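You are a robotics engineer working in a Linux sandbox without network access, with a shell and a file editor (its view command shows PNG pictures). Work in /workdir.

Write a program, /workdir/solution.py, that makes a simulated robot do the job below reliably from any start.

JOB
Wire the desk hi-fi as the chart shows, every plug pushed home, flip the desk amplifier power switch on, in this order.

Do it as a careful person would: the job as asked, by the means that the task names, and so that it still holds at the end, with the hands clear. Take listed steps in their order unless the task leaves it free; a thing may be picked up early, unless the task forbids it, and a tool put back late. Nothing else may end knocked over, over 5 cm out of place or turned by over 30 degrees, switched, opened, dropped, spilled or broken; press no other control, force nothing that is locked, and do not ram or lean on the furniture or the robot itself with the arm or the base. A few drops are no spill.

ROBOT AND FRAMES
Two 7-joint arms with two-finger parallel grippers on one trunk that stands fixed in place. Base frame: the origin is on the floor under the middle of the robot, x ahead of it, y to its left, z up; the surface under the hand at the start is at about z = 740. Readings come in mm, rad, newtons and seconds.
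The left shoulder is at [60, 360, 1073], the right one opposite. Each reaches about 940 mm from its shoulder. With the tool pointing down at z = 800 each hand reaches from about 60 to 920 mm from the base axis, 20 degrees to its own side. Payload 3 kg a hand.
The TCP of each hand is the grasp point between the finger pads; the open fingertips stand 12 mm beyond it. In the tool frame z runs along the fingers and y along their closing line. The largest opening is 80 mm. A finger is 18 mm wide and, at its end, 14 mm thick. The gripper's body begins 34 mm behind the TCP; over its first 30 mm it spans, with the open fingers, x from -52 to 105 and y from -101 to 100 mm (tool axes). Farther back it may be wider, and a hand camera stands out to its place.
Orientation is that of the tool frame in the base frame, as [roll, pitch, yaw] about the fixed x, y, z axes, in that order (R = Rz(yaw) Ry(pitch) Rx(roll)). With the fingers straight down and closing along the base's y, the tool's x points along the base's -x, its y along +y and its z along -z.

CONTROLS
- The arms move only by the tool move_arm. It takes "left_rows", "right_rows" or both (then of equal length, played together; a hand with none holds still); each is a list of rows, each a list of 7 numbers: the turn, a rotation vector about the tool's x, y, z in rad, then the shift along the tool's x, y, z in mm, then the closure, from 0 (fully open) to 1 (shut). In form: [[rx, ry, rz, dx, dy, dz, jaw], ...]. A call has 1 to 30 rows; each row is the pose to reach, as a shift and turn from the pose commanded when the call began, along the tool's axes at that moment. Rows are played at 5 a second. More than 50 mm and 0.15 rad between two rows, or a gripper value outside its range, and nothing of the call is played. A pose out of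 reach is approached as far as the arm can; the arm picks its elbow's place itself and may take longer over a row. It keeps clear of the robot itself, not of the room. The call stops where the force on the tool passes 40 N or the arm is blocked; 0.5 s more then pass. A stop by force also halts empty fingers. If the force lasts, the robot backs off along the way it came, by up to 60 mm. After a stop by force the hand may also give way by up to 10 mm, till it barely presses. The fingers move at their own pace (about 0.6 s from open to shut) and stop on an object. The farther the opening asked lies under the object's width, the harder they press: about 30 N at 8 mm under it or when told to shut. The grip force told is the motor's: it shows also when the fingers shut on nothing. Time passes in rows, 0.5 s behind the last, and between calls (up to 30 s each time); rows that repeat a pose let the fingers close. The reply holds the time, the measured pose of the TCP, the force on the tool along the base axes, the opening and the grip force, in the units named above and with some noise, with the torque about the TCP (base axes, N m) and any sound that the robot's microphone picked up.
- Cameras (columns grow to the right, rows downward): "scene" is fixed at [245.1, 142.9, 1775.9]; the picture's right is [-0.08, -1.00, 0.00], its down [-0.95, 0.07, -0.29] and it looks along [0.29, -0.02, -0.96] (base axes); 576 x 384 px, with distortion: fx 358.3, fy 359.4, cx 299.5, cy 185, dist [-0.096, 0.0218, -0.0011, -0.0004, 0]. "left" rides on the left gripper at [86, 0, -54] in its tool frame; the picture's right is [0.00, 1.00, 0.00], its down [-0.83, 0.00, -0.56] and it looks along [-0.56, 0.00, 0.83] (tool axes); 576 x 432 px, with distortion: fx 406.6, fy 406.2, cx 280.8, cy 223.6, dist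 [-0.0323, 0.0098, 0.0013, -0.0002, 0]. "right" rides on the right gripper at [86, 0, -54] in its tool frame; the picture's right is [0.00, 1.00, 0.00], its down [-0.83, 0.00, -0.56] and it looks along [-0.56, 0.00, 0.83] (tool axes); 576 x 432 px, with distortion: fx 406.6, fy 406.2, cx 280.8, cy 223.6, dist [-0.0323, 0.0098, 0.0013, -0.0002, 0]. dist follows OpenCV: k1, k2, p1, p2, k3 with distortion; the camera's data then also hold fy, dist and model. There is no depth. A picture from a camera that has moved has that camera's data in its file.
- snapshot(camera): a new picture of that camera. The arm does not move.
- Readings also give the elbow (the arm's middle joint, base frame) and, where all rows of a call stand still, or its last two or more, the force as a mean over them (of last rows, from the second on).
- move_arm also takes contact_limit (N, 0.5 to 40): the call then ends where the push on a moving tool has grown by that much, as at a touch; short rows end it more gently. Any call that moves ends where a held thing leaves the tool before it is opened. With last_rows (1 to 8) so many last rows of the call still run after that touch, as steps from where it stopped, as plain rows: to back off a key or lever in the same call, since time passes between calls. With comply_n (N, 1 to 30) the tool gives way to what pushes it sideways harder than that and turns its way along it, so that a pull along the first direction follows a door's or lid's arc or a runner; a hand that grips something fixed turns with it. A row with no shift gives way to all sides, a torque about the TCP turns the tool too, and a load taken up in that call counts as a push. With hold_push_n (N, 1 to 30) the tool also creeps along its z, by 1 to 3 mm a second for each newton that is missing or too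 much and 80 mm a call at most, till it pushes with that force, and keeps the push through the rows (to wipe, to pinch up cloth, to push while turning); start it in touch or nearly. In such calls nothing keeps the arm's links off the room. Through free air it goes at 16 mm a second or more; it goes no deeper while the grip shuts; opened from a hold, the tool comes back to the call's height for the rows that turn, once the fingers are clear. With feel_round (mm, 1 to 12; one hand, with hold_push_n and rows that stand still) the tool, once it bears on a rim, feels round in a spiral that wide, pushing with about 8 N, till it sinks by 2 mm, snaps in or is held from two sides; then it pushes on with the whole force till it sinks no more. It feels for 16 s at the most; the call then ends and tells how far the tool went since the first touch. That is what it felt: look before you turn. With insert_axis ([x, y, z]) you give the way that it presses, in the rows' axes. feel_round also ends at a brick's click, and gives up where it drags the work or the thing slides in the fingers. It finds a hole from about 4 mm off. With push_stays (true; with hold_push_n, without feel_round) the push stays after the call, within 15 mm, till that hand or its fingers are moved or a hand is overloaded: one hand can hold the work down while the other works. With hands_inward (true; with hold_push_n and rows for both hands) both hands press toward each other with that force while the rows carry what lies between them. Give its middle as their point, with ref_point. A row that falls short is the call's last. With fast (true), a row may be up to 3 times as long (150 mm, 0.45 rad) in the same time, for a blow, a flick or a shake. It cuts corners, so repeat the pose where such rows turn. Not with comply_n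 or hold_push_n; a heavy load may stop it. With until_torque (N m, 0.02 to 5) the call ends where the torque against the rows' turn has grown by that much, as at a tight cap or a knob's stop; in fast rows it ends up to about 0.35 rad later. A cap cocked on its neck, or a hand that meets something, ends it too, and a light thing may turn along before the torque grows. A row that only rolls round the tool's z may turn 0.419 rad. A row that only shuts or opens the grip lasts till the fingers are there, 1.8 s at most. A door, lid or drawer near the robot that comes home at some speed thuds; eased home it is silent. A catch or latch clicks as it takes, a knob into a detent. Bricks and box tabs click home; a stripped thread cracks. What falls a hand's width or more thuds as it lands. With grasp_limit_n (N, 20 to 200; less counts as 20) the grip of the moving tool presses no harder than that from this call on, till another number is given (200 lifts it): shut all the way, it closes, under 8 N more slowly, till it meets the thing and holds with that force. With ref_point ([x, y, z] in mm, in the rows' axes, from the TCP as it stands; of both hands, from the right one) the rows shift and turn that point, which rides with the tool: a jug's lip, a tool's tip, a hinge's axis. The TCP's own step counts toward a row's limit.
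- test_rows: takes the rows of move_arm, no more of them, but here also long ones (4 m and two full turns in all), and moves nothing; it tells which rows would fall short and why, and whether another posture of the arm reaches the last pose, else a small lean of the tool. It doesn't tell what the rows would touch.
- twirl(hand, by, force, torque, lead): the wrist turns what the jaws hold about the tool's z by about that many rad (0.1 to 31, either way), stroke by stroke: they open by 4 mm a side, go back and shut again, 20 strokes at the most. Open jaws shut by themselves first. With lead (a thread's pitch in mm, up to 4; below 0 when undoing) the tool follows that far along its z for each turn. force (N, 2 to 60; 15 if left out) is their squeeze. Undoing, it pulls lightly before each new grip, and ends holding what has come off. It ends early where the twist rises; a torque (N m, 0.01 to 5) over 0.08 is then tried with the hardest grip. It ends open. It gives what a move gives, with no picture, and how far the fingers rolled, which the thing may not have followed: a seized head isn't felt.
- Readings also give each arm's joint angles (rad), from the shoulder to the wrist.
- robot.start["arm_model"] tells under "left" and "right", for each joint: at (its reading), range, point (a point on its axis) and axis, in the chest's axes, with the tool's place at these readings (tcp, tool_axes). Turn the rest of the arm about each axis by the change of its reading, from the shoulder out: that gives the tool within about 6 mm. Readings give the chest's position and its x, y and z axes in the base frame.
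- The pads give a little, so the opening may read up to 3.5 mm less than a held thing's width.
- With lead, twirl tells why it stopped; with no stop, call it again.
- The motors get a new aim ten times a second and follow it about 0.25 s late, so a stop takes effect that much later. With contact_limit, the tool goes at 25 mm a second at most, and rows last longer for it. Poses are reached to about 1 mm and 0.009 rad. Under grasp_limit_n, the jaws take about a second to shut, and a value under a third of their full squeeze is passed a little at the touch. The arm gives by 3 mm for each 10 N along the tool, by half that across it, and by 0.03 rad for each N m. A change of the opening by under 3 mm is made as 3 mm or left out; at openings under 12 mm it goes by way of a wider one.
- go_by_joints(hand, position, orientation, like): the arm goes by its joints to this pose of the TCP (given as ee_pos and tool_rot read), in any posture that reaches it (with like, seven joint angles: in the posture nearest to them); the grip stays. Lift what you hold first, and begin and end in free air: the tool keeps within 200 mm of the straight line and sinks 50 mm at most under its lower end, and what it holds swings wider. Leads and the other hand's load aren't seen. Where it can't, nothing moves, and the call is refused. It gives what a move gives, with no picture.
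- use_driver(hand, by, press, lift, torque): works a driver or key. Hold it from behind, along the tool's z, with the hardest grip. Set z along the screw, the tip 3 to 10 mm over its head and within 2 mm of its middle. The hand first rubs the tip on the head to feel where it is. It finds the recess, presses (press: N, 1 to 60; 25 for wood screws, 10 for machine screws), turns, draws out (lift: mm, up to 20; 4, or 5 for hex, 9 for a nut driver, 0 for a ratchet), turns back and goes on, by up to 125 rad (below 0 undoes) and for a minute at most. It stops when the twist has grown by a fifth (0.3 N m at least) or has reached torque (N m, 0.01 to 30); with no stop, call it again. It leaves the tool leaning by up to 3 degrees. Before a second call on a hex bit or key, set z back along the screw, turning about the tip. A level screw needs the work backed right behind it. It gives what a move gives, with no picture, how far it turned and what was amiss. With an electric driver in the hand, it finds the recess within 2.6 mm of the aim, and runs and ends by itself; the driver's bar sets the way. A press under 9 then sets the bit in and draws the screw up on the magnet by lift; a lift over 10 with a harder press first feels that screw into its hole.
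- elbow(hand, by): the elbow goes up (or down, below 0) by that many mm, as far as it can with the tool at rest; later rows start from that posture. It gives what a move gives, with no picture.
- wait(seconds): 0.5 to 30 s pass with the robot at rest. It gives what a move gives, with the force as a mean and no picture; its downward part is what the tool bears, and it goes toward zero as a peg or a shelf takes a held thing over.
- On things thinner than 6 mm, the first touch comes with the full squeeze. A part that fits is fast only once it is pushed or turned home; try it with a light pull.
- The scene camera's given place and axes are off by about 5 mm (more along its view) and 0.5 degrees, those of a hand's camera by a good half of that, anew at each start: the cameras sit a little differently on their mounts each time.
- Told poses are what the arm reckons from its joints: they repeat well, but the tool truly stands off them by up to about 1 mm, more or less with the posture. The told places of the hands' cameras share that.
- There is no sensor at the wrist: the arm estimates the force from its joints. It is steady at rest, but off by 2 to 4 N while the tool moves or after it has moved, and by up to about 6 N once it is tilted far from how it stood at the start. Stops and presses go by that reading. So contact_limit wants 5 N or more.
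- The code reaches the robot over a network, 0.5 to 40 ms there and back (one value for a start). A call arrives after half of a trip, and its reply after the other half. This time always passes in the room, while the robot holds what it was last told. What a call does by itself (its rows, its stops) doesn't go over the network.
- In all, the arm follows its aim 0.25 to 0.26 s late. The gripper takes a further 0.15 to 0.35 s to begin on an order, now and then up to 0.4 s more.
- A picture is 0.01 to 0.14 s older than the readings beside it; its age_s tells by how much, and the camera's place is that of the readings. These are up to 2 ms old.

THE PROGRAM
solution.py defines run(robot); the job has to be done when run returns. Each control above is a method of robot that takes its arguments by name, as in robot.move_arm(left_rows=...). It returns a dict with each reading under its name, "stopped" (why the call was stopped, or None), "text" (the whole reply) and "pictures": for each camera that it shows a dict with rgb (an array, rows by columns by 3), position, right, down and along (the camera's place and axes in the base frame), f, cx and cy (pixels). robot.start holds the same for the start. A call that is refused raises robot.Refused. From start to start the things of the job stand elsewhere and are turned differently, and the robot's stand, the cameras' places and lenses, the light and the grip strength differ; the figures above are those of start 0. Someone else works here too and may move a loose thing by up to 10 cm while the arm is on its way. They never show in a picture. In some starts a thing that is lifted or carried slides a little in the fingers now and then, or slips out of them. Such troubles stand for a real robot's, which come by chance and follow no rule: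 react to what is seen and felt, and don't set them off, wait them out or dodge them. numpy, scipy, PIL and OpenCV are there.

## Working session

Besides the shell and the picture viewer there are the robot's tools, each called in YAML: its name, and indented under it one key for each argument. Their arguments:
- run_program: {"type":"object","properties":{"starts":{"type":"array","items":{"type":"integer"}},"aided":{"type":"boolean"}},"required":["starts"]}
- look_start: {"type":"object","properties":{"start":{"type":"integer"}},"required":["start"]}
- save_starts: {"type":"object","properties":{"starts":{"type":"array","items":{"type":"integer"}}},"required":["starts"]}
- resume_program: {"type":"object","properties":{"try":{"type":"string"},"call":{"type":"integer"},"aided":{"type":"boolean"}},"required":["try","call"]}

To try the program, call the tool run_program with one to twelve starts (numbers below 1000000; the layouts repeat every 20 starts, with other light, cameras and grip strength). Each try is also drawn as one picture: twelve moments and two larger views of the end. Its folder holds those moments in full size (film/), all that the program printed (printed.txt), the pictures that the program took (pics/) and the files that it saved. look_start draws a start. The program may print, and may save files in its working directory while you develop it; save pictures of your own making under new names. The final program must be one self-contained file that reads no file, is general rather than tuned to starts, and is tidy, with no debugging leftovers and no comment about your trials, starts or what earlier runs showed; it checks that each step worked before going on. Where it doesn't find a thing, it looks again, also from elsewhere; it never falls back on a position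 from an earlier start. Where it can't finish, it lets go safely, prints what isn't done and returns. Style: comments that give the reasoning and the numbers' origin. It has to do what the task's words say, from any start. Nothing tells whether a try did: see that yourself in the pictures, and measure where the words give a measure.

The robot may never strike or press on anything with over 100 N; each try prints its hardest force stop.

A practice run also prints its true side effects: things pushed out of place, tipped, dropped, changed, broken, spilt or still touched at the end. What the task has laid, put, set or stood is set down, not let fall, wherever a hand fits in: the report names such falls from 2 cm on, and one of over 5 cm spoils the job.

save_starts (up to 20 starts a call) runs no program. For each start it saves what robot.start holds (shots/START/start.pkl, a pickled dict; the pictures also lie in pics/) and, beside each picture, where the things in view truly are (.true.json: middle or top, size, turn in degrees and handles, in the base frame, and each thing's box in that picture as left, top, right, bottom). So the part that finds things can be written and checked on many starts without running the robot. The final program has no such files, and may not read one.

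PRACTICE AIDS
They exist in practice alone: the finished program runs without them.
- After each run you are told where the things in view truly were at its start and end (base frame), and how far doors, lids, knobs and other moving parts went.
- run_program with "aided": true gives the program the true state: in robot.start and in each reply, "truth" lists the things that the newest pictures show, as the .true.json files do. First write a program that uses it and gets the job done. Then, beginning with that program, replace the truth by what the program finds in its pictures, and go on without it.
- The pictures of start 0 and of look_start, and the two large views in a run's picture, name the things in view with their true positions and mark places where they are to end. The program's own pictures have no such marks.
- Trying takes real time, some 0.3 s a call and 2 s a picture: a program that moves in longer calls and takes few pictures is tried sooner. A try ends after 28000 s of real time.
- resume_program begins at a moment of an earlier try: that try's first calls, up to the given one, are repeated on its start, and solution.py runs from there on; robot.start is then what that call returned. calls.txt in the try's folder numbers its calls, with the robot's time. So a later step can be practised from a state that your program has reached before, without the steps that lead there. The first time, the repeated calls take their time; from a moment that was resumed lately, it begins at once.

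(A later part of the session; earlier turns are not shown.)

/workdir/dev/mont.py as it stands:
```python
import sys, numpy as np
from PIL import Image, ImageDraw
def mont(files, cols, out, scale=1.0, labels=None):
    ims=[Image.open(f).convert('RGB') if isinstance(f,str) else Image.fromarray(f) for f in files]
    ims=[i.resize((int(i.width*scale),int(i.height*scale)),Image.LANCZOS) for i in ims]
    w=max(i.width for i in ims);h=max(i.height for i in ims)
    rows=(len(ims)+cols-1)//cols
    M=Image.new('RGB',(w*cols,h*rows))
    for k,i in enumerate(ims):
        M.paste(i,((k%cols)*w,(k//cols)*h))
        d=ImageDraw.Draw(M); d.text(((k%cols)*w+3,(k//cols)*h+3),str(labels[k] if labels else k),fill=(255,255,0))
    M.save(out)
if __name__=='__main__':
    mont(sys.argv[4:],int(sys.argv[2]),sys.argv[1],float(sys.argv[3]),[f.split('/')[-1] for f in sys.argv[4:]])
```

```bash
cd /workdir && cat src/f_job.py; cat dev/lib.py dev/wrap.py dev/build.py dev/rep.py
```

```text
# ---------------------------------------------------------------------------------------
# The job
# ---------------------------------------------------------------------------------------

class Job:
    def __init__(self, robot):
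        self.robot = robot
        self.arms = {side: Arm(robot, side) for side in ('left', 'right')}
        self.arm = self.arms['right']
        self.boxes = {}
        self.failed_grasps = []
        self.switched_on = False

    # -- hands ---------------------------------------------------------------------------

    def park(self, arm):
        """High up before its own shoulder, out of the other hand's way."""
        rest = tool_pose([400, 390 * arm.sign, 1080], 0, 0)
        if distances(arm.pose, rest)[0] > 20:
            arm.travel(self.boxes, rest, 80)

    def use(self, arm):
        self.arm = arm
        self.park(self.other_arm)
        return arm

    @property
    def other_arm(self):
        return self.arms['left' if self.arm.side == 'right' else 'right']

    def arm_for(self, place):
        """Both hands reach to 50 past the middle; more of the sockets lie on the left."""
        return self.arms['left' if place[1] > 20 else 'right']

    def get_clear(self):
        """After a setback: set down what is held, and rise off the desk."""
        arm = self.arm
        if arm.asked == 0 and arm.opening > 2 and len(arm.load):
            back = max(0.0, arm.pose.origin[0] - self.face_x(arm.pose.origin) + 90)
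            x, y, _ = arm.pose.origin
            self.set_down(gripping_pose(Pose([x - back, y, LYING], turn(arm.pose.heading)), 0, PHONO.tilt))
        arm.load = ()
        if arm.pose.origin[2] < HOVER + 20:
            arm.travel(self.boxes, arm.pose.shifted([-15, 0, HOVER + 25 - arm.pose.origin[2]]))

    # -- looking -------------------------------------------------------------------------

    def face_x(self, place):
        """x of the foremost box face within the hand's half width of a place."""
        gaps = {box: abs(box.pose.origin[1] - place[1]) - box.type.width / 2 for box in self.boxes.values()}
        return min(box.pose.origin[0] for box, gap in gaps.items() if gap <= max(100, min(gaps.values())))

    def survey(self, names):
        """Find boxes from high up, where each camera sees 700 mm of the row; else from other places."""
        missing = list(names)
        for x, left_y, right_y in ((410, 300, -200), (470, 450, -330), (350, 200, -90)):
            views = []
            for side, y in (('right', right_y), ('left', left_y)):
                self.arms[side].travel(self.boxes, tool_pose([x, y, 1080], 0, 5), 80)
                views.append(self.arms[side].view())
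            for name in list(missing):
                box = self.boxes.get(name) or Box(name, None)
                empty = [colour for colour in box.type.sockets if colour not in box.filled]
                pose = find_box(views, name, empty, [other for other in self.boxes.values() if other is not box])
                if pose:
                    box.pose, self.boxes[name] = pose, box
                    missing.remove(name)
            if not missing:
                return
        raise Setback('not found: ' + ', '.join(missing))

    def calibrate(self, arm):
        """Look at the pads against the desk; elsewhere if leads behind them spoil their outline."""
        for y in (300, 360, 420, 240):
            y *= arm.sign
            arm.travel(self.boxes, tool_pose([self.face_x([0, y]) - 150, y, 900], 0, -30), 80)
            mount = calibrate_mount(arm.picture(), arm.told_mount, arm.opening)
            if mount:
                arm.mount = mount
                return
        print(f'The {arm.side} camera is used as told: its pads did not show clearly.')

    def look_down(self, place):
        """A map from 320 above a place; the hand stays 40 over the speakers and short of the chart."""
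        x = np.clip(place[0] + 35, 380, self.face_x(place) - 60)
        self.arm.travel(self.boxes, tool_pose([x, place[1], DESK + 230], 0, -28), 80)
        return DeskMap(self.arm.view(), self.boxes)

    def look_at_socket(self, socket, aside=0.0):
        """From so near that what is left of the camera's error counts for little."""
        self.arm.travel(self.boxes, tool_pose(socket([-55, aside, 52]), socket.heading, 22), 80)
        return self.arm.view()

    def find_plug(self, colour, box):
        """The loose plug that goes to this socket, and the map it was seen in; else None."""
        socket = box.socket(colour).origin
        other_end = next(self.boxes[name] for name in CHART[colour] if name != box.name)
        other_y = other_end.socket(colour).origin[1]
        towards = np.sign(other_y - socket[1])
        middle = socket + [-125, towards * 40, 0]
        for offset in ((0, 0), (-110, 0), (0, -130), (0, 130), (-110, -150), (-110, 150), (0, -300), (0, 300)):
            place = middle + [*offset, 0]
            if not self.arm.reaches(tool_pose([place[0], place[1], DESK + 230], 0, -28)):
                self.use(self.other_arm)
            for _ in range(3):
                desk = self.look_down(place)
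                plugs = desk.plugs(colour)
                if not plugs:
                    break
                plug = min(plugs, key=lambda plug: towards * plug.origin[1])    # so the cord does not cross itself
                # Off the picture's middle, heights show as shifts and the plug's surroundings are cut off.
                if abs(plug.origin[1] - desk.view.camera.origin[1]) < 80 and plug.origin[0] > desk.view.camera.origin[0] - 70:
                    return plug, desk
                place = plug.origin
        return None

    def locate_socket(self, colour, box):
        """Measure the socket anew, with the hand that will fill it."""
        for aside in (0, 25, -25, None):
            if aside is None:
                arm = self.arm
                self.survey([box.name])
                self.use(arm)
            pose = measure_socket(self.look_at_socket(box.socket(colour), aside or 0), box, colour)
            if pose:
                box.pose = pose
                return
        raise Setback(f'the {colour} socket of the {box.name} does not show')

    def sticks_out(self, colour, seat):
        """How far a plug stands out from its seat; None if there is none in that socket."""
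        for aside in (0, 25):
            view = self.look_at_socket(seat @ Pose([KINDS[colour].seat, 0, 0]), aside)
            plug = fit_plug(view, colour, seat @ Pose([-3, 0, 0]), (8, 1.5, 0, 3, 0), (0.5, 0.5, 1, 3, 1))
            if plug:
                return -seat.inverse()(plug.origin)[0]
        return None

    # -- handling plugs ------------------------------------------------------------------

    def choose_grasp(self, desk, colour, plug, box, firm_only):
        """The best grasp that a hand reaches and that has not failed before; else None."""
        def penalty(grasp):
            return sum(15 for tool in self.failed_grasps
                       if distances(tool, grasp.tool)[0] < 5 and distances(tool, grasp.tool)[1] < 0.1)

        grasps = [grasp for grasp in plan_grasps(desk, colour, plug, box.seat(colour)) if grasp.firm or not firm_only]
        grasps.sort(key=lambda grasp: grasp.cost + penalty(grasp))
        distinct = list({(round(grasp.tool.heading), grasp.firm): grasp for grasp in reversed(grasps)}.values())
        distinct.sort(key=lambda grasp: grasp.cost + penalty(grasp))
        at_socket = tool_pose(box.socket(colour)([-20, 0, 8]), box.pose.heading, KINDS[colour].tilt)
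        for firm in (True, False):
            for arm in (self.arm, self.other_arm):
                for grasp in distinct:
                    if grasp.firm or not firm:
                        self.use(arm)
                        if arm.reaches(grasp.tool.shifted(45 * UP), grasp.tool, *[at_socket] * firm):
                            return grasp._replace(firm=firm)
            if firm_only:
                break
        return None

    def take(self, colour, plug, grasp):
        """Grasp a lying plug and lift it; gives its pose in the tool frame."""
        arm, kind, tool = self.arm, KINDS[colour], grasp.tool
        arm.travel(self.boxes, tool.shifted(UP * (HOVER + 10 - tool.origin[2])), max(grasp.opening, 40))
        # The plug may have been moved meanwhile. From here its side shows better than from
        # above, but a raised plug looks further ahead than it is.
        seen = fit_plug(arm.view(), colour, plug, (8, 4, 0, 6, 0), (1, 0.7, 1, 3, 1), doubts=(2, 3, 1, 5, 1))
        if not seen:
            self.failed_grasps.append(tool)
            raise Setback(f'the {colour} plug is not where it was')
        x, y, _ = plug.inverse()(seen.origin)
        shift = plug.axes @ [np.clip(x, -2, 1), y, 0]
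        plug, tool = plug.shifted(shift), tool.shifted(shift)
        arm.grip(grasp.opening)
        self.failed_grasps.append(tool)
        short = arm.lower(tool)
        if tool([0, 0, 12.2])[2] + short > DESK + 12:
            raise Setback(f'the fingers met something above the {colour} plug')
        arm.grip(0)
        # The pads give, so a plug reads up to 3.5 under its width.
        if not kind.width - 4 < arm.opening < kind.width + 1:
            arm.grip(grasp.opening)
            raise Setback(f'the fingers did not close squarely on the {colour} plug')
        self.failed_grasps.pop()
        along = (plug.origin - arm.pose.origin) @ ahead(arm.pose.heading)
        x, y, _ = arm.pose.origin + along * ahead(arm.pose.heading)
        held = arm.pose.inverse() @ Pose([x, y, LYING], turn(arm.pose.heading))
        arm.load = [held(part) for part in plug_parts(kind)]
        self.lift()
        return held, short < 2

    def lift(self):
        """Up to the hover height, first backing out from under a box's edge or a plug in it."""
        arm = self.arm
        points = hand_points(arm.opening, arm.load)
        for back in (0, 15, 30, 50):
            out = arm.pose.shifted(-back * ahead(arm.pose.heading) + UP * min(back, 1))
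            rise = between(out, out.shifted(UP * (HOVER + 10 - out.origin[2])), np.linspace(0, 1, 8))
            if clearance(self.boxes, np.array([pose(points) for pose in rise])).min() > 4:
                break
        arm.move(*[out] * (back > 0), rise[-1], step=15.0)

    def set_down(self, tool):
        """Lay the held plug on the desk and let go of it."""
        arm = self.arm
        arm.travel(self.boxes, tool.shifted(30 * UP))
        arm.lower(tool.shifted(UP))
        arm.grip(arm.opening + 12)
        arm.load = ()
        arm.move(arm.pose.shifted(UP * (HOVER + 10 - arm.pose.origin[2])), step=20.0)

    def measure_hold(self, colour, box, held):
        """The plug's pose in the fingers, seen before its socket with the desk as background."""
        arm = self.arm
        socket = box.socket(colour)
        x = min(socket.origin[0], self.face_x(socket.origin) + 10) - 100
        arm.travel(self.boxes, tool_pose([x, socket.origin[1], HOVER + 12], socket.heading, -12))
        view = arm.view()
        # The pads fix side and heading; the plug can only have slid and pitched between them.
        plug = fit_plug(view, colour, view.tool @ held, (6, 0, 7, 0, 20), (1.5, 1, 0.7, 1, 2), doubts=(1.5, 1, 3, 1, 8))
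        if not plug:
            raise Setback(f'the {colour} plug does not sit well in the fingers')
        return view.tool.inverse() @ plug

    def push(self, seat, feel):
        """Push along the socket's axis; tells whether the plug was heard to snap in."""
        arm = self.arm
        inward = (arm.pose.axes.T @ seat.axes[:, 0]).tolist()
        # Plugs take up to 25 N. The spiral finds the hole from about 4 mm off.
        options = {'feel_round': feel} if feel else {}
        arm.play(arm.rows(arm.pose, [arm.pose] * 10), hold_push_n=29, insert_axis=inward, **options)
        return bool(re.search(r'heard:.*(snap|click)', arm.reading['text']))

    def insert(self, colour, box, held):
        """Feel the held plug into its socket, push it home and let go."""
        arm, kind, seat = self.arm, KINDS[colour], box.seat(colour)
        arm.load = [held(part) for part in plug_parts(kind)]
        home = seat @ held.inverse()
        inward, pin = seat.axes[:, 0], kind.reach - kind.seat
        if clearance(self.boxes, home(hand_points(arm.opening))) < 0 or home(HAND_HULL)[:, 2].min() < DESK + 15:
            raise Setback(f'the {colour} plug has slid too far in the fingers')
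        arm.travel(self.boxes, home.shifted(-(pin + 18) * inward))
        for rise in (0, 4, -4):        # the plug's height in the fingers is what is least sure
            arm.move(home.shifted(-(pin + 5) * inward + rise * UP), step=8.0)
            snapped = self.push(seat, feel=4)
            if arm.opening < kind.width - 4:
                raise Setback(f'the {colour} plug slipped out of the fingers')
            if snapped or (home.origin - arm.pose.origin) @ inward < pin / 2:
                break
            arm.move(arm.pose.shifted(-8 * inward), step=8.0)
        else:
            raise Setback(f'the {colour} plug did not find its socket')
        if not snapped:
            self.push(seat, feel=4)
        self.let_go(colour, box, seat)

    def let_go(self, colour, box, seat):
        arm = self.arm
        arm.grip(KINDS[colour].width + 11)
        arm.load = ()
        box.filled[colour] = seat
        arm.move(arm.pose.shifted(-4 * seat.axes[:, 0] + 30 * UP), step=15.0)

    def confirm(self, colour, box):
        """See that a plug is home, pushing it again if it stands out; else strike it off."""
        arm, kind, seat = self.arm, KINDS[colour], box.filled[colour]
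        for last in (False, False, True):
            out = self.sticks_out(colour, seat)
            if out is None:
                del box.filled[colour]
                raise Setback(f'the {colour} plug is not in the {box.name}')
            if out < 3.0:       # what the measure is good for
                return
            if last:
                raise Setback(f'the {colour} plug stands out of the {box.name}')
            tool = tool_pose(seat([kind.grip - out - 2, 0, 8.4]), seat.heading, kind.tilt)
            arm.travel(self.boxes, tool.shifted(30 * UP), kind.width + 12)
            arm.lower(tool)
            arm.grip(0)
            self.push(seat, feel=4)
            self.let_go(colour, box, seat)

    def connect(self, colour, box, firm_only):
        """One go at a socket. False if its plug cannot be got at; then nothing was touched."""
        self.use(self.arm_for(box.socket(colour).origin))
        found = self.find_plug(colour, box)
        if not found:
            return False
        plug, desk = found
        grasp = self.choose_grasp(desk, colour, plug, box, firm_only)
        if not grasp:
            return False
        if grasp.firm:
            self.locate_socket(colour, box)
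        held, deep = self.take(colour, plug, grasp)
        if not (grasp.firm and deep):
            self.set_down(free_spot(desk, colour, plug, box.seat(colour)) @ held.inverse())
            return True
        self.insert(colour, box, self.measure_hold(colour, box, held))
        self.confirm(colour, box)
        return True

    # -- the steps in their order --------------------------------------------------------

    def open_sockets(self):
        """The empty sockets in the chart's order, those of half-wired leads first."""
        sockets = [(colour, self.boxes[name]) for colour, names in CHART.items() for name in names]
        begun = {colour for colour, box in sockets if colour in box.filled}
        return sorted(((colour, box) for colour, box in sockets if colour not in box.filled),
                      key=lambda socket: socket[0] not in begun)

    def wire_next(self):
        """Fill the next socket whose plug lies free; if none does, move a plug to where it will."""
        sockets = self.open_sockets()
        colour = sockets[0][0]
        begun = sum(other == colour for other, _ in sockets) == 1
        near = [socket for socket in sockets if socket[0] != 'blue' or colour == 'blue']
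        for firm_only, choice in ((True, [] if begun else near), (False, sockets)):
            if any(self.connect(*socket, firm_only) for socket in choice):
                return
        raise Setback('no plug can be got at')

    def check_wiring(self):
        """Look at every plug once more: a later cord may have pulled at it."""
        for box in sorted(self.boxes.values(), key=lambda box: -box.pose.origin[1]):
            for colour in sorted(box.filled, key=lambda colour: -box.type.sockets[colour]):
                self.use(self.arm_for(box.socket(colour).origin))
                self.confirm(colour, box)

    def flip_switch(self):
        """Push the lever away with the back of a shut finger.

        The hand is turned a quarter, so that its width does not meet the right speaker.
        """
        amplifier = self.boxes['amplifier'].pose
        arm = self.use(self.arm_for(amplifier(SWITCH_PIVOT)))
        pivot, inward = amplifier(SWITCH_PIVOT), amplifier.axes[:, 0]
        self.look_at_socket(Pose(pivot - 20 * inward, amplifier.axes))
        # The fingertips pass 8 over the pivot; the finger's back is 14 ahead of the TCP.
        start = tool_pose(pivot - 30 * inward + 20.5 * UP, amplifier.heading - 90, 0)
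        arm.travel(self.boxes, start.shifted(-40 * inward + 15 * UP), 0)
        arm.move(start, step=15.0)
        for k in range(14):
            arm.move(start.shifted((6 + k) * inward))
            print(k, arm.pose.origin - pivot, arm.force, [l for l in arm.reading['text'].split('\n') if 'heard' in l])
        arm.move(start.shifted(-20 * inward + 15 * UP), step=15.0)
        self.look_at_socket(Pose(pivot - 20 * inward, amplifier.axes))
        self.switched_on = True

    def step(self):
        if len(self.boxes) < len(BOX_TYPES):
            self.survey([name for name in BOX_TYPES if name not in self.boxes])
            for arm in self.arms.values():
                self.calibrate(arm)
        elif self.open_sockets():
            self.wire_next()
        else:
            self.check_wiring()
            self.flip_switch()

    def attempt(self, action, *arguments):
        try:
            action(*arguments)
            return True
        except (Setback, self.robot.Refused) as trouble:
            print('Setback:', trouble)
            return False

    def run(self):
        setbacks = 0
        for _ in range(60):     # twelve steps would do; the rest is for moving plugs and new tries
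            if self.switched_on or setbacks >= 20:
                break
            if not self.attempt(self.step):
                setbacks += 1
                self.attempt(self.get_clear)
        for arm in self.arms.values():
            self.attempt(self.park, arm)
        if len(self.boxes) == len(BOX_TYPES):
            for colour, box in self.open_sockets():
                print(f'Not done: the {colour} plug is not in the {box.name}.')
        print('Wired and switched on.' if self.switched_on else 'Not done: the amplifier is not switched on.')


def run(robot):
    Job(robot).run()
import sys, glob, pickle, json, re
sys.path.insert(0,'/workdir/dev')
exec(compile(''.join(open(f).read() for f in sorted(glob.glob('/workdir/src/[a-z]_*.py'))),'SRC','exec'))
from mont import mont
_A=np.arcsin(.5627)
NOM=Pose([86,0,-54],np.array([[0,1,0],[-np.cos(_A),0,-np.sin(_A)],[-np.sin(_A),0,np.cos(_A)]]).T)
def rtool(r,h): return Pose(r[h+'_ee_pos'],Rotation.from_euler('xyz',r[h+'_tool_rot']).as_matrix())
TN={'amplifier':'desk amplifier','converter':'desk converter','player':'desk disc player','left speaker':'left desk speaker','right speaker':'right desk speaker'}
def true_boxes(things):
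    T={t['name']:t for t in things}; out={}
    for n,k in TN.items():
        if k in T:
            h=T[k]['yaw']+90; o=np.array(T[k]['centre'])-75*ahead(h); o[2]=SOCKET_HEIGHT; out[n]=Pose(o,turn(h))
    sw=T.get('desk amplifier power switch')
    if sw and 'amplifier' not in out:
        h=np.degrees(np.arctan2(-sw['axis'][0],sw['axis'][1])); out['amplifier']=Pose(np.array(sw['pivot'])-turn(h)@SWITCH_PIVOT,turn(h))
    return out
def gam(im,g=.7): return (255*(np.nan_to_num(im).clip(0,255)/255.)**g).astype(np.uint8)
class Log:
    def __init__(s,run):
        s.dir=sorted(glob.glob(f'/workdir/runs/{run}'))[-1]; L=pickle.load(open(s.dir+'/log.pkl','rb'))
        s.calls=[e for e in L if 'call' in e]; s.events=[e for e in L if 'event' in e]
        s.mounts={h:[Pose(*m[1:]) for m in ms] for h,ms in s.events[-1]['mounts'].items()}
    def reading(s,n,key='left_ee_pos'):
        while key not in s.calls[n]: n-=1
        return s.calls[n]
    def snaps(s,what=None): return [e['n'] for e in s.calls if e['call']=='snapshot' and (what is None or what in e['stack'])]
    def picture(s,n):
        (h,p),=s.calls[n]['pictures'].items(); return h,{**p,'rgb':cv2.imdecode(p['rgb'],1)}
    def view(s,n):
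        h,p=s.picture(n); told,m=s.mounts[h]
        return View(p,Arm.camera_pose(p)@told.inverse(),m,s.reading(n)[h+'_opening'])
    def boxes(s,n):
        e=[e for e in s.events if e['n']<=n and len(e['boxes'])==5][-1]; B={}
        for k,(p,f) in e['boxes'].items(): B[k]=Box(k,Pose(*p[1:])); B[k].filled={c:Pose(*q[1:]) for c,q in f.items()}
        return B
    def plugs(s,n,colour=''):
        return [(t['name'].split()[0],Pose(t['centre'],turn(t['yaw']+90,t['tilt']-90))) for t in s.calls[n].get('truth',[]) if 'plug' in t['name'] and t['name'].startswith(colour)]
    def image(s,n,g=.7): return gam(s.picture(n)[1]['rgb'],g)
def unp(x): return Pose(*x[1:]) if isinstance(x,tuple) and x[0]=='pose' else x
def draw(im,v,colour,pose,col=(0,255,255),k=1):
    P=plug_outline(v,KINDS[colour],pose)[0]
    for q in v.project(pose(P)): cv2.circle(im,tuple(((q+.5)*k-.5).round().astype(int).tolist()),0 if k==1 else 1,col,-1)
def fp(p): return f'({p.origin[0]:.1f},{p.origin[1]:.1f},{p.origin[2]:.1f} h{p.heading:.0f} p{-np.degrees(np.arcsin(p.axes[2,0])):.0f})'


# ======== development wrapper ========
import pickle as _pk, time as _tm, traceback as _tb, functools as _ft
_LOG=[]; _OUT=open('trace.txt','w'); _STATE={}
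def _say(*a): print(*a,file=_OUT,flush=True)
def _fmt(x):
    if isinstance(x,Pose): return f'P({x.origin[0]:.1f},{x.origin[1]:.1f},{x.origin[2]:.1f} h{x.heading:.0f} p{-np.degrees(np.arcsin(x.axes[2,0])):.0f})'
    if isinstance(x,Box): return x.name
    if isinstance(x,Grasp): return f'G(c{x.cost:.0f} {_fmt(x.tool)} o{x.opening:.0f} firm={x.firm})'
    if isinstance(x,(tuple,list)): return '['+' '.join(_fmt(y) for y in x[:4])+']'
    if isinstance(x,(float,np.floating)): return f'{x:.1f}'
    if isinstance(x,np.ndarray): return str(x.round(1)) if x.size<5 else '.'
    if isinstance(x,(str,int,bool,np.bool_,type(None))): return str(x)
    return '.'
class _Robot:
    def __init__(s,r): s.r=r; s.start=r.start; s.Refused=r.Refused; s.n=0; s.truth={}
    def __getattr__(s,name):
        def call(**k):
            out=getattr(s.r,name)(**k); s.n+=1
            e={a:b for a,b in out.items() if a!='pictures'}; e['call']=name; e['n']=s.n; e['stack']=list(_STACK)
            e['pictures']={c:{a:(cv2.imencode('.png',b)[1] if a=='rgb' else b) for a,b in p.items()} for c,p in out.get('pictures',{}).items()}
            e['args']={a:b for a,b in k.items() if 'rows' not in a}
            _LOG.append(e)
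            if name!='test_rows' and (out.get('stopped') or 'heard' in out['text']):
                extra=[l for l in out['text'].split('\n') if l.startswith(('heard','the '))]
                _say(f'   #{s.n} {_STACK[-1:]} {str(out.get("stopped"))[:150]} {extra}')
            elif name=='test_rows' and not out['text'].startswith('every'): _say(f'   #{s.n} reach: {out["text"][:110]}')
            return out
        return call
_STACK=[]
def _trace(owner,name,quiet=False):
    f=getattr(owner,name)
    @_ft.wraps(f)
    def g(self,*a,**k):
        _STACK.append(name); n0=_STATE['r'].n
        try: out=f(self,*a,**k)
        except Setback as e: _say(f'#{n0}-{_STATE["r"].n} {name} {" ".join(_fmt(x) for x in a)} !! {e}'); raise
        finally: _STACK.pop()
        if not quiet: _say(f'#{n0}-{_STATE["r"].n} {name} {" ".join(_fmt(x) for x in a)} -> {_fmt(out)}')
        _LOG.append({'event':name,'n':_STATE['r'].n,'args':[_plain(x) for x in a],'out':_plain(out),'side':_STATE['job'].arm.side,
                     'boxes':{n:(_plain(b.pose),{c:_plain(p) for c,p in b.filled.items()}) for n,b in _STATE['job'].boxes.items()},
                     'mounts':{n:(_plain(x.told_mount),_plain(x.mount)) for n,x in _STATE['job'].arms.items()}})
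        return out
    setattr(owner,name,g)
def _plain(x):
    if isinstance(x,Pose): return ('pose',x.origin,x.axes)
    if isinstance(x,Box): return x.name
    if isinstance(x,(tuple,list)): return [_plain(y) for y in x]
    return x if isinstance(x,(float,int,str,bool,np.ndarray,np.generic)) else None
for _n in TRACED:
    if hasattr(Job,_n): _trace(Job,_n,_n in QUIET)
def run(robot):
    r=_STATE['r']=_Robot(robot); t0=_tm.time()
    _LOG.append({'call':'start','n':0,'stack':[],**{a:b for a,b in robot.start.items() if a!='pictures'},'pictures':{}})
    try:
        job=_STATE['job']=Job(r)
        MAIN(job)
    except Exception: print(_tb.format_exc()[-1500:]); _say(_tb.format_exc())
    finally:
        _pk.dump(_LOG,open('log.pkl','wb'))
        print('calls',r.n,'robot time',max(e.get('time',0) for e in _LOG),'real',round(_tm.time()-t0))
import sys,glob
src=''.join(open(f).read() for f in sorted(glob.glob('/workdir/src/[a-z]_*.py')))
if len(sys.argv)>1 and sys.argv[1]=='final': out=src
else:
    main=open(sys.argv[1]).read() if len(sys.argv)>1 else 'def MAIN(job): job.run()\n'
    out=src+"\n\nQUIET=('look_down','look_at_socket','locate_socket','calibrate','survey','lift','let_go','confirm','connect','insert','check_wiring')\nTRACED=QUIET+('find_plug','choose_grasp','take','set_down','measure_hold','push','sticks_out','flip_switch','switch_is_on','get_clear','drag')\n"+main+open('/workdir/dev/wrap.py').read()
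compile(out,'solution.py','exec'); open('/workdir/solution.py','w').write(out); print(len(src.split('\n')),'lines')
def rep(f,a,b,n=1):
    f='/workdir/src/'+[x for x in __import__('os').listdir('/workdir/src') if x.startswith(f)][0]; s=open(f).read()
    assert s.count(a)==n,(f,s.count(a),a[:60]); open(f,'w').write(s.replace(a,b))
def cut(f,a,b,new):
    "replace from marker a up to (not incl.) marker b"
    f='/workdir/src/'+[x for x in __import__('os').listdir('/workdir/src') if x.startswith(f)][0]; s=open(f).read()
    assert s.count(a)==1,(f,s.count(a),a[:60]); i=s.index(a); j=len(s) if b is None else s.index(b,i+1); open(f,'w').write(s[:i]+new+s[j:])
```

```bash
cd /workdir; ls runs; cat runs/009_start4/trace.txt | head -150; nproc; free -g
```

```text
002_start1
003_start0
004_start0
005_start0
005_start13
005_start15
006_start0
007_start0
008_start101
008_start102
008_start103
008_start104
008_start105
008_start106
008_start107
008_start108
008_start109
008_start110
009_start10
009_start4
#9-12 find_plug orange converter -> [P(498.1,183.8,747.0 h10 p-0) .]
#12-13 choose_grasp . orange P(498.1,183.8,747.0 h10 p-0) converter True -> G(c0 P(492.7,182.9,755.5 h10 p22) o30 firm=True)
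#15-22 take orange P(498.1,183.8,747.0 h10 p-0) G(c0 P(492.7,182.9,755.5 h10 p22) o30 firm=True) -> [P(-1.6,0.0,9.5 h0 p-22) True]
#22-24 measure_hold orange converter P(-1.6,0.0,9.5 h0 p-22) !! the orange plug does not sit well in the fingers
#8-24 connect orange converter True !! the orange plug does not sit well in the fingers
#24-29 set_down P(494.4,121.3,755.5 h-0 p22) -> None
#24-30 get_clear  -> None
#30-33 find_plug orange converter -> [P(501.0,122.7,747.0 h-0 p-0) .]
#33-34 choose_grasp . orange P(501.0,122.7,747.0 h-0 p-0) converter True -> G(c0 P(495.5,122.7,755.5 h-0 p22) o30 firm=True)
#36-43 take orange P(501.0,122.7,747.0 h-0 p-0) G(c0 P(495.5,122.7,755.5 h-0 p22) o30 firm=True) -> [P(-1.4,-0.0,9.9 h-0 p-22) True]
#43-45 measure_hold orange converter P(-1.4,-0.0,9.9 h-0 p-22) !! the orange plug does not sit well in the fingers
#30-45 connect orange converter True !! the orange plug does not sit well in the fingers
#45-50 set_down P(493.6,120.7,755.5 h-0 p22) -> None
#45-51 get_clear  -> None
#51-54 find_plug orange converter -> [P(500.2,120.7,747.0 h-0 p-0) .]
#54-55 choose_grasp . orange P(500.2,120.7,747.0 h-0 p-0) converter True -> G(c0 P(494.7,120.7,755.5 h-0 p22) o30 firm=True)
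#57-64 take orange P(500.2,120.7,747.0 h-0 p-0) G(c0 P(494.7,120.7,755.5 h-0 p22) o30 firm=True) -> [P(-1.2,0.0,10.5 h0 p-22) True]
#64-66 measure_hold orange converter P(-1.2,0.0,10.5 h0 p-22) -> P(0.5,0.0,13.6 h0 p-34)
#68-69 push P(577.8,121.3,776.3 h-0 p-0) -> False
#71-72 push P(577.8,121.3,776.3 h-0 p-0) -> False
#72-73 push P(577.8,121.3,776.3 h-0 p-0) -> False
#75-79 sticks_out orange P(577.8,121.3,776.3 h-0 p-0) -> None
#75-79 confirm orange converter !! the orange plug is not in the converter
#51-79 connect orange converter True !! the orange plug is not in the converter
#79-79 get_clear  -> None
#79-82 find_plug orange converter -> [P(561.3,129.1,747.0 h17 p-0) .]
#82-83 choose_grasp . orange P(561.3,129.1,747.0 h17 p-0) converter True -> G(c5 P(552.6,126.5,755.5 h17 p22) o30 firm=True)
#85-92 take orange P(561.3,129.1,747.0 h17 p-0) G(c5 P(552.6,126.5,755.5 h17 p22) o30 firm=True) -> [P(-5.1,0.0,11.7 h0 p-22) True]
#92-94 measure_hold orange converter P(-5.1,0.0,11.7 h0 p-22) !! the orange plug does not sit well in the fingers
#79-94 connect orange converter True !! the orange plug does not sit well in the fingers
#94-99 set_down P(494.5,121.0,755.5 h-1 p22) -> None
#94-100 get_clear  -> None
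#100-103 find_plug orange converter -> [P(505.7,122.7,747.0 h1 p-0) .]
#103-104 choose_grasp . orange P(505.7,122.7,747.0 h1 p-0) converter True -> G(c0 P(500.2,122.5,755.5 h1 p22) o30 firm=True)
#106-113 take orange P(505.7,122.7,747.0 h1 p-0) G(c0 P(500.2,122.5,755.5 h1 p22) o30 firm=True) -> [P(-1.7,-0.0,9.8 h-0 p-22) True]
#113-115 measure_hold orange converter P(-1.7,-0.0,9.8 h-0 p-22) !! the orange plug does not sit well in the fingers
#100-115 connect orange converter True !! the orange plug does not sit well in the fingers
#115-120 set_down P(494.5,122.6,755.5 h-1 p22) -> None
#115-121 get_clear  -> None
#121-124 find_plug orange converter -> [P(502.1,123.1,747.0 h1 p-0) .]
#124-125 choose_grasp . orange P(502.1,123.1,747.0 h1 p-0) converter True -> G(c0 P(496.7,123.0,755.5 h1 p22) o30 firm=True)
#127-134 take orange P(502.1,123.1,747.0 h1 p-0) G(c0 P(496.7,123.0,755.5 h1 p22) o30 firm=True) -> [P(-2.1,0.0,10.3 h0 p-22) True]
#134-136 measure_hold orange converter P(-2.1,0.0,10.3 h0 p-22) -> P(-2.2,0.0,14.6 h0 p-33)
#138-139 push P(578.0,121.6,776.3 h-0 p-0) -> False
#139-140 push P(578.0,121.6,776.3 h-0 p-0) -> False
#142-146 sticks_out orange P(578.0,121.6,776.3 h-0 p-0) -> None
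#142-146 confirm orange converter !! the orange plug is not in the converter
#121-146 connect orange converter True !! the orange plug is not in the converter
#146-146 get_clear  -> None
#146-149 find_plug orange converter -> [P(559.7,124.5,747.0 h18 p-0) .]
#149-150 choose_grasp . orange P(559.7,124.5,747.0 h18 p-0) converter True -> G(c6 P(551.1,121.8,755.5 h18 p22) o30 firm=True)
#152-159 take orange P(559.7,124.5,747.0 h18 p-0) G(c6 P(551.1,121.8,755.5 h18 p22) o30 firm=True) -> [P(-4.5,0.0,10.7 h0 p-22) True]
#159-161 measure_hold orange converter P(-4.5,0.0,10.7 h0 p-22) -> P(-7.4,0.0,14.0 h0 p-20)
   #164 ['push'] stopped in row 10 (left hand): it sank and bears again, or is held from two sides; the commanded pose is now the measured one ['the left tool went since the first touch: [16.0, 0.0, -1.3]', 'heard: snap']
#163-164 push P(579.1,121.7,776.3 h-1 p-0) -> True
#166-168 sticks_out orange P(579.1,121.7,776.3 h-1 p-0) -> 1.0
#168-173 find_plug orange player -> [P(478.3,259.1,747.0 h48 p-0) .]
#173-174 choose_grasp . orange P(478.3,259.1,747.0 h48 p-0) player False -> G(c0 P(474.7,255.0,755.5 h48 p22) o30 firm=True)
#176-183 take orange P(478.3,259.1,747.0 h48 p-0) G(c0 P(474.7,255.0,755.5 h48 p22) o30 firm=True) -> [P(-1.3,-0.0,10.0 h-0 p-22) True]
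#183-185 measure_hold orange player P(-1.3,-0.0,10.0 h-0 p-22) -> P(-4.1,-0.0,13.6 h-0 p-21)
   #188 ['push'] stopped in row 10 (left hand): it sank and bears again, or is held from two sides; the commanded pose is now the measured one ['the left tool went since the first touch: [8.0, -0.5, -0.8]', 'heard: snap']
#187-188 push P(580.1,208.5,776.3 h-1 p-0) -> True
#190-192 sticks_out orange P(580.1,208.5,776.3 h-1 p-0) -> -0.3
#192-197 find_plug white converter -> [P(447.6,140.9,747.0 h20 p-0) .]
#197-198 choose_grasp . white P(447.6,140.9,747.0 h20 p-0) converter True -> G(c3 P(442.4,139.1,755.5 h20 p22) o30 firm=True)
#200-207 take white P(447.6,140.9,747.0 h20 p-0) G(c3 P(442.4,139.1,755.5 h20 p22) o30 firm=True) -> [P(-1.4,-0.1,9.4 h-0 p-22) True]
#207-209 measure_hold white converter P(-1.4,-0.1,9.4 h-0 p-22) -> P(-0.7,-0.1,14.6 h-0 p-34)
#211-212 push P(578.1,76.1,776.3 h-1 p-0) -> False
#212-213 push P(578.1,76.1,776.3 h-1 p-0) -> False
#215-219 sticks_out white P(578.1,76.1,776.3 h-1 p-0) -> None
#215-219 confirm white converter !! the white plug is not in the converter
#192-219 connect white converter True !! the white plug is not in the converter
#219-219 get_clear  -> None
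#219-222 find_plug white converter -> [P(565.8,79.1,747.0 h-20 p-0) .]
#222-222 choose_grasp . white P(565.8,79.1,747.0 h-20 p-0) converter True -> None
#223-226 find_plug white amplifier -> [P(542.8,6.3,747.0 h-8 p-0) .]
#226-227 choose_grasp . white P(542.8,6.3,747.0 h-8 p-0) amplifier True -> G(c3 P(537.4,7.0,755.5 h-8 p22) o30 firm=True)
#229-236 take white P(542.8,6.3,747.0 h-8 p-0) G(c3 P(537.4,7.0,755.5 h-8 p22) o30 firm=True) -> [P(-1.4,0.0,10.0 h0 p-22) True]
#236-238 measure_hold white amplifier P(-1.4,0.0,10.0 h0 p-22) -> P(-4.8,0.0,13.0 h0 p-21)
   #241 ['push'] stopped in row 10 (right hand): it sank and bears again, or is held from two sides; the commanded pose is now the measured one ['the right tool went since the first touch: [13.2, 0.4, -2.2]', 'heard: snap']
#240-241 push P(581.7,-35.5,776.3 h-0 p-0) -> True
#243-245 sticks_out white P(581.7,-35.5,776.3 h-0 p-0) -> 0.4
#246-249 find_plug white converter -> [P(528.5,63.2,747.0 h16 p-0) .]
#249-250 choose_grasp . white P(528.5,63.2,747.0 h16 p-0) converter False -> G(c3 P(523.2,61.7,755.5 h16 p22) o30 firm=True)
#252-259 take white P(528.5,63.2,747.0 h16 p-0) G(c3 P(523.2,61.7,755.5 h16 p22) o30 firm=True) -> [P(-1.5,-0.0,10.1 h-0 p-22) True]
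#259-261 measure_hold white converter P(-1.5,-0.0,10.1 h-0 p-22) -> P(0.2,-0.0,14.2 h-0 p-31)
#263-264 push P(577.2,76.0,776.3 h-1 p-0) -> False
#264-265 push P(577.2,76.0,776.3 h-1 p-0) -> False
#267-271 sticks_out white P(577.2,76.0,776.3 h-1 p-0) -> None
#267-271 confirm white converter !! the white plug is not in the converter
#245-271 connect white converter False !! the white plug is not in the converter
#271-271 get_clear  -> None
#271-274 find_plug white converter -> [P(573.5,76.5,747.0 h7 p-0) .]
#274-275 choose_grasp . white P(573.5,76.5,747.0 h7 p-0) converter False -> G(c22 P(568.1,75.9,755.5 h7 p22) o20 firm=True)
#277-284 take white P(573.5,76.5,747.0 h7 p-0) G(c22 P(568.1,75.9,755.5 h7 p22) o20 firm=True) -> [P(-1.3,-0.0,10.0 h-0 p-22) True]
#284-286 measure_hold white converter P(-1.3,-0.0,10.0 h-0 p-22) -> P(-0.1,-0.0,15.7 h-0 p-34)
#288-289 push P(577.4,75.4,776.3 h-1 p-0) -> False
#289-290 push P(577.4,75.4,776.3 h-1 p-0) -> False
#292-296 sticks_out white P(577.4,75.4,776.3 h-1 p-0) -> None
#292-296 confirm white converter !! the white plug is not in the converter
#271-296 connect white converter False !! the white plug is not in the converter
#296-296 get_clear  -> None
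#296-299 find_plug white converter -> [P(568.4,75.2,747.0 h6 p-0) .]
#299-300 choose_grasp . white P(568.4,75.2,747.0 h6 p-0) converter False -> G(c20 P(562.9,74.7,755.5 h6 p22) o20 firm=True)
#302-309 take white P(568.4,75.2,747.0 h6 p-0) G(c20 P(562.9,74.7,755.5 h6 p22) o20 firm=True) -> [P(-2.0,-0.0,9.9 h-0 p-22) True]
#309-311 measure_hold white converter P(-2.0,-0.0,9.9 h-0 p-22) -> P(0.4,-0.0,14.0 h-0 p-34)
#313-314 push P(577.9,75.3,776.3 h-0 p-0) -> False
#314-315 push P(577.9,75.3,776.3 h-0 p-0) -> False
#317-321 sticks_out white P(577.9,75.3,776.3 h-0 p-0) -> None
#317-321 confirm white converter !! the white plug is not in the converter
#296-321 connect white converter False !! the white plug is not in the converter
#321-321 get_clear  -> None
#321-324 find_plug white converter -> [P(568.3,74.1,747.0 h4 p-0) .]
#324-325 choose_grasp . white P(568.3,74.1,747.0 h4 p-0) converter False -> G(c18 P(562.9,73.7,755.5 h4 p22) o20 firm=True)
#327-334 take white P(568.3,74.1,747.0 h4 p-0) G(c18 P(562.9,73.7,755.5 h4 p22) o20 firm=True) -> [P(-2.0,-0.0,10.0 h-0 p-22) True]
#334-336 measure_hold white converter P(-2.0,-0.0,10.0 h-0 p-22) -> P(-1.0,-0.1,14.9 h-0 p-34)
#338-339 push P(577.5,75.3,776.3 h-1 p-0) -> False
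#339-340 push P(577.5,75.3,776.3 h-1 p-0) -> False
#342-346 sticks_out white P(577.5,75.3,776.3 h-1 p-0) -> None
#342-346 confirm white converter !! the white plug is not in the converter
#321-346 connect white converter False !! the white plug is not in the converter
#346-346 get_clear  -> None
#346-349 find_plug white converter -> [P(570.4,76.5,747.0 h5 p-0) .]
#349-350 choose_grasp . white P(570.4,76.5,747.0 h5 p-0) converter False -> G(c27 P(558.5,75.5,755.5 h5 p22) o20 firm=True)
#352-359 take white P(570.4,76.5,747.0 h5 p-0) G(c27 P(558.5,75.5,755.5 h5 p22) o20 firm=True) -> [P(-7.6,0.0,12.0 h0 p-22) True]
#359-361 measure_hold white converter P(-7.6,0.0,12.0 h0 p-22) -> P(-5.5,0.0,18.8 h0 p-42)
   #364 ['push'] stopped in row 10 (left hand): it sank and bears again, or is held from two sides; the commanded pose is now the measured one ['the left tool went since the first touch: [25.1, -1.4, -2.4]']
#363-364 push P(577.5,75.3,776.3 h-0 p-0) -> False
#364-365 push P(577.5,75.3,776.3 h-0 p-0) -> False
#367-369 sticks_out white P(577.5,75.3,776.3 h-0 p-0) -> 0.0
#370-375 find_plug red amplifier -> [P(490.8,-134.2,747.0 h29 p-0) .]
#375-376 choose_grasp . red P(490.8,-134.2,747.0 h29 p-0) amplifier True -> G(c0 P(486.0,-136.9,755.5 h29 p22) o30 firm=True)
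#378-385 take red P(490.8,-134.2,747.0 h29 p-0) G(c0 P(486.0,-136.9,755.5 h29 p22) o30 firm=True) -> [P(-1.9,0.0,9.6 h0 p-22) True]
#385-387 measure_hold red amplifier P(-1.9,0.0,9.6 h0 p-22) -> P(-4.9,0.0,12.3 h0 p-20)
   #390 ['push'] stopped in row 10 (right hand): it sank and bears again, or is held from two sides; the commanded pose is now the measured one ['the right tool went since the first touch: [7.9, -0.1, -0.4]', 'heard: snap']
#389-390 push P(582.3,-77.4,776.3 h-0 p-0) -> True
#392-394 sticks_out red P(582.3,-77.4,776.3 h-0 p-0) -> -1.2
#395-398 find_plug red converter -> [P(504.0,14.0,747.0 h30 p-0) .]
#398-399 choose_grasp . red P(504.0,14.0,747.0 h30 p-0) converter False -> G(c67 P(499.2,11.3,758.3 h30 p5) o30 firm=False)
#399-406 take red P(504.0,14.0,747.0 h30 p-0) G(c67 P(499.2,11.3,758.3 h30 p5) o30 firm=False) -> [P(-4.9,-0.0,11.7 h-0 p-5) True]
#406-411 set_down P(516.3,17.2,758.3 h-0 p5) -> None
#411-414 find_plug red converter -> [P(525.4,20.8,747.0 h20 p-0) .]
#414-415 choose_grasp . red P(525.4,20.8,747.0 h20 p-0) converter False -> G(c6 P(520.2,18.9,755.5 h20 p22) o30 firm=True)
#417-419 take red P(525.4,20.8,747.0 h20 p-0) G(c6 P(520.2,18.9,755.5 h20 p22) o30 firm=True) !! the red plug is not where it was
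#411-419 connect red converter False !! the red plug is not where it was
#419-420 get_clear  -> None
#420-423 find_plug red converter -> [P(525.2,20.3,747.0 h20 p-0) .]
#423-424 choose_grasp . red P(525.2,20.3,747.0 h20 p-0) converter False -> G(c7 P(513.9,16.1,755.5 h20 p22) o30 firm=True)
#426-428 take red P(525.2,20.3,747.0 h20 p-0) G(c7 P(513.9,16.1,755.5 h20 p22) o30 firm=True) !! the red plug is not where it was
#420-428 connect red converter False !! the red plug is not where it was
2
               total        used        free      shared  buff/cache   available
Mem:               3           0           3           0           0           3
Swap:              0           0           0
```

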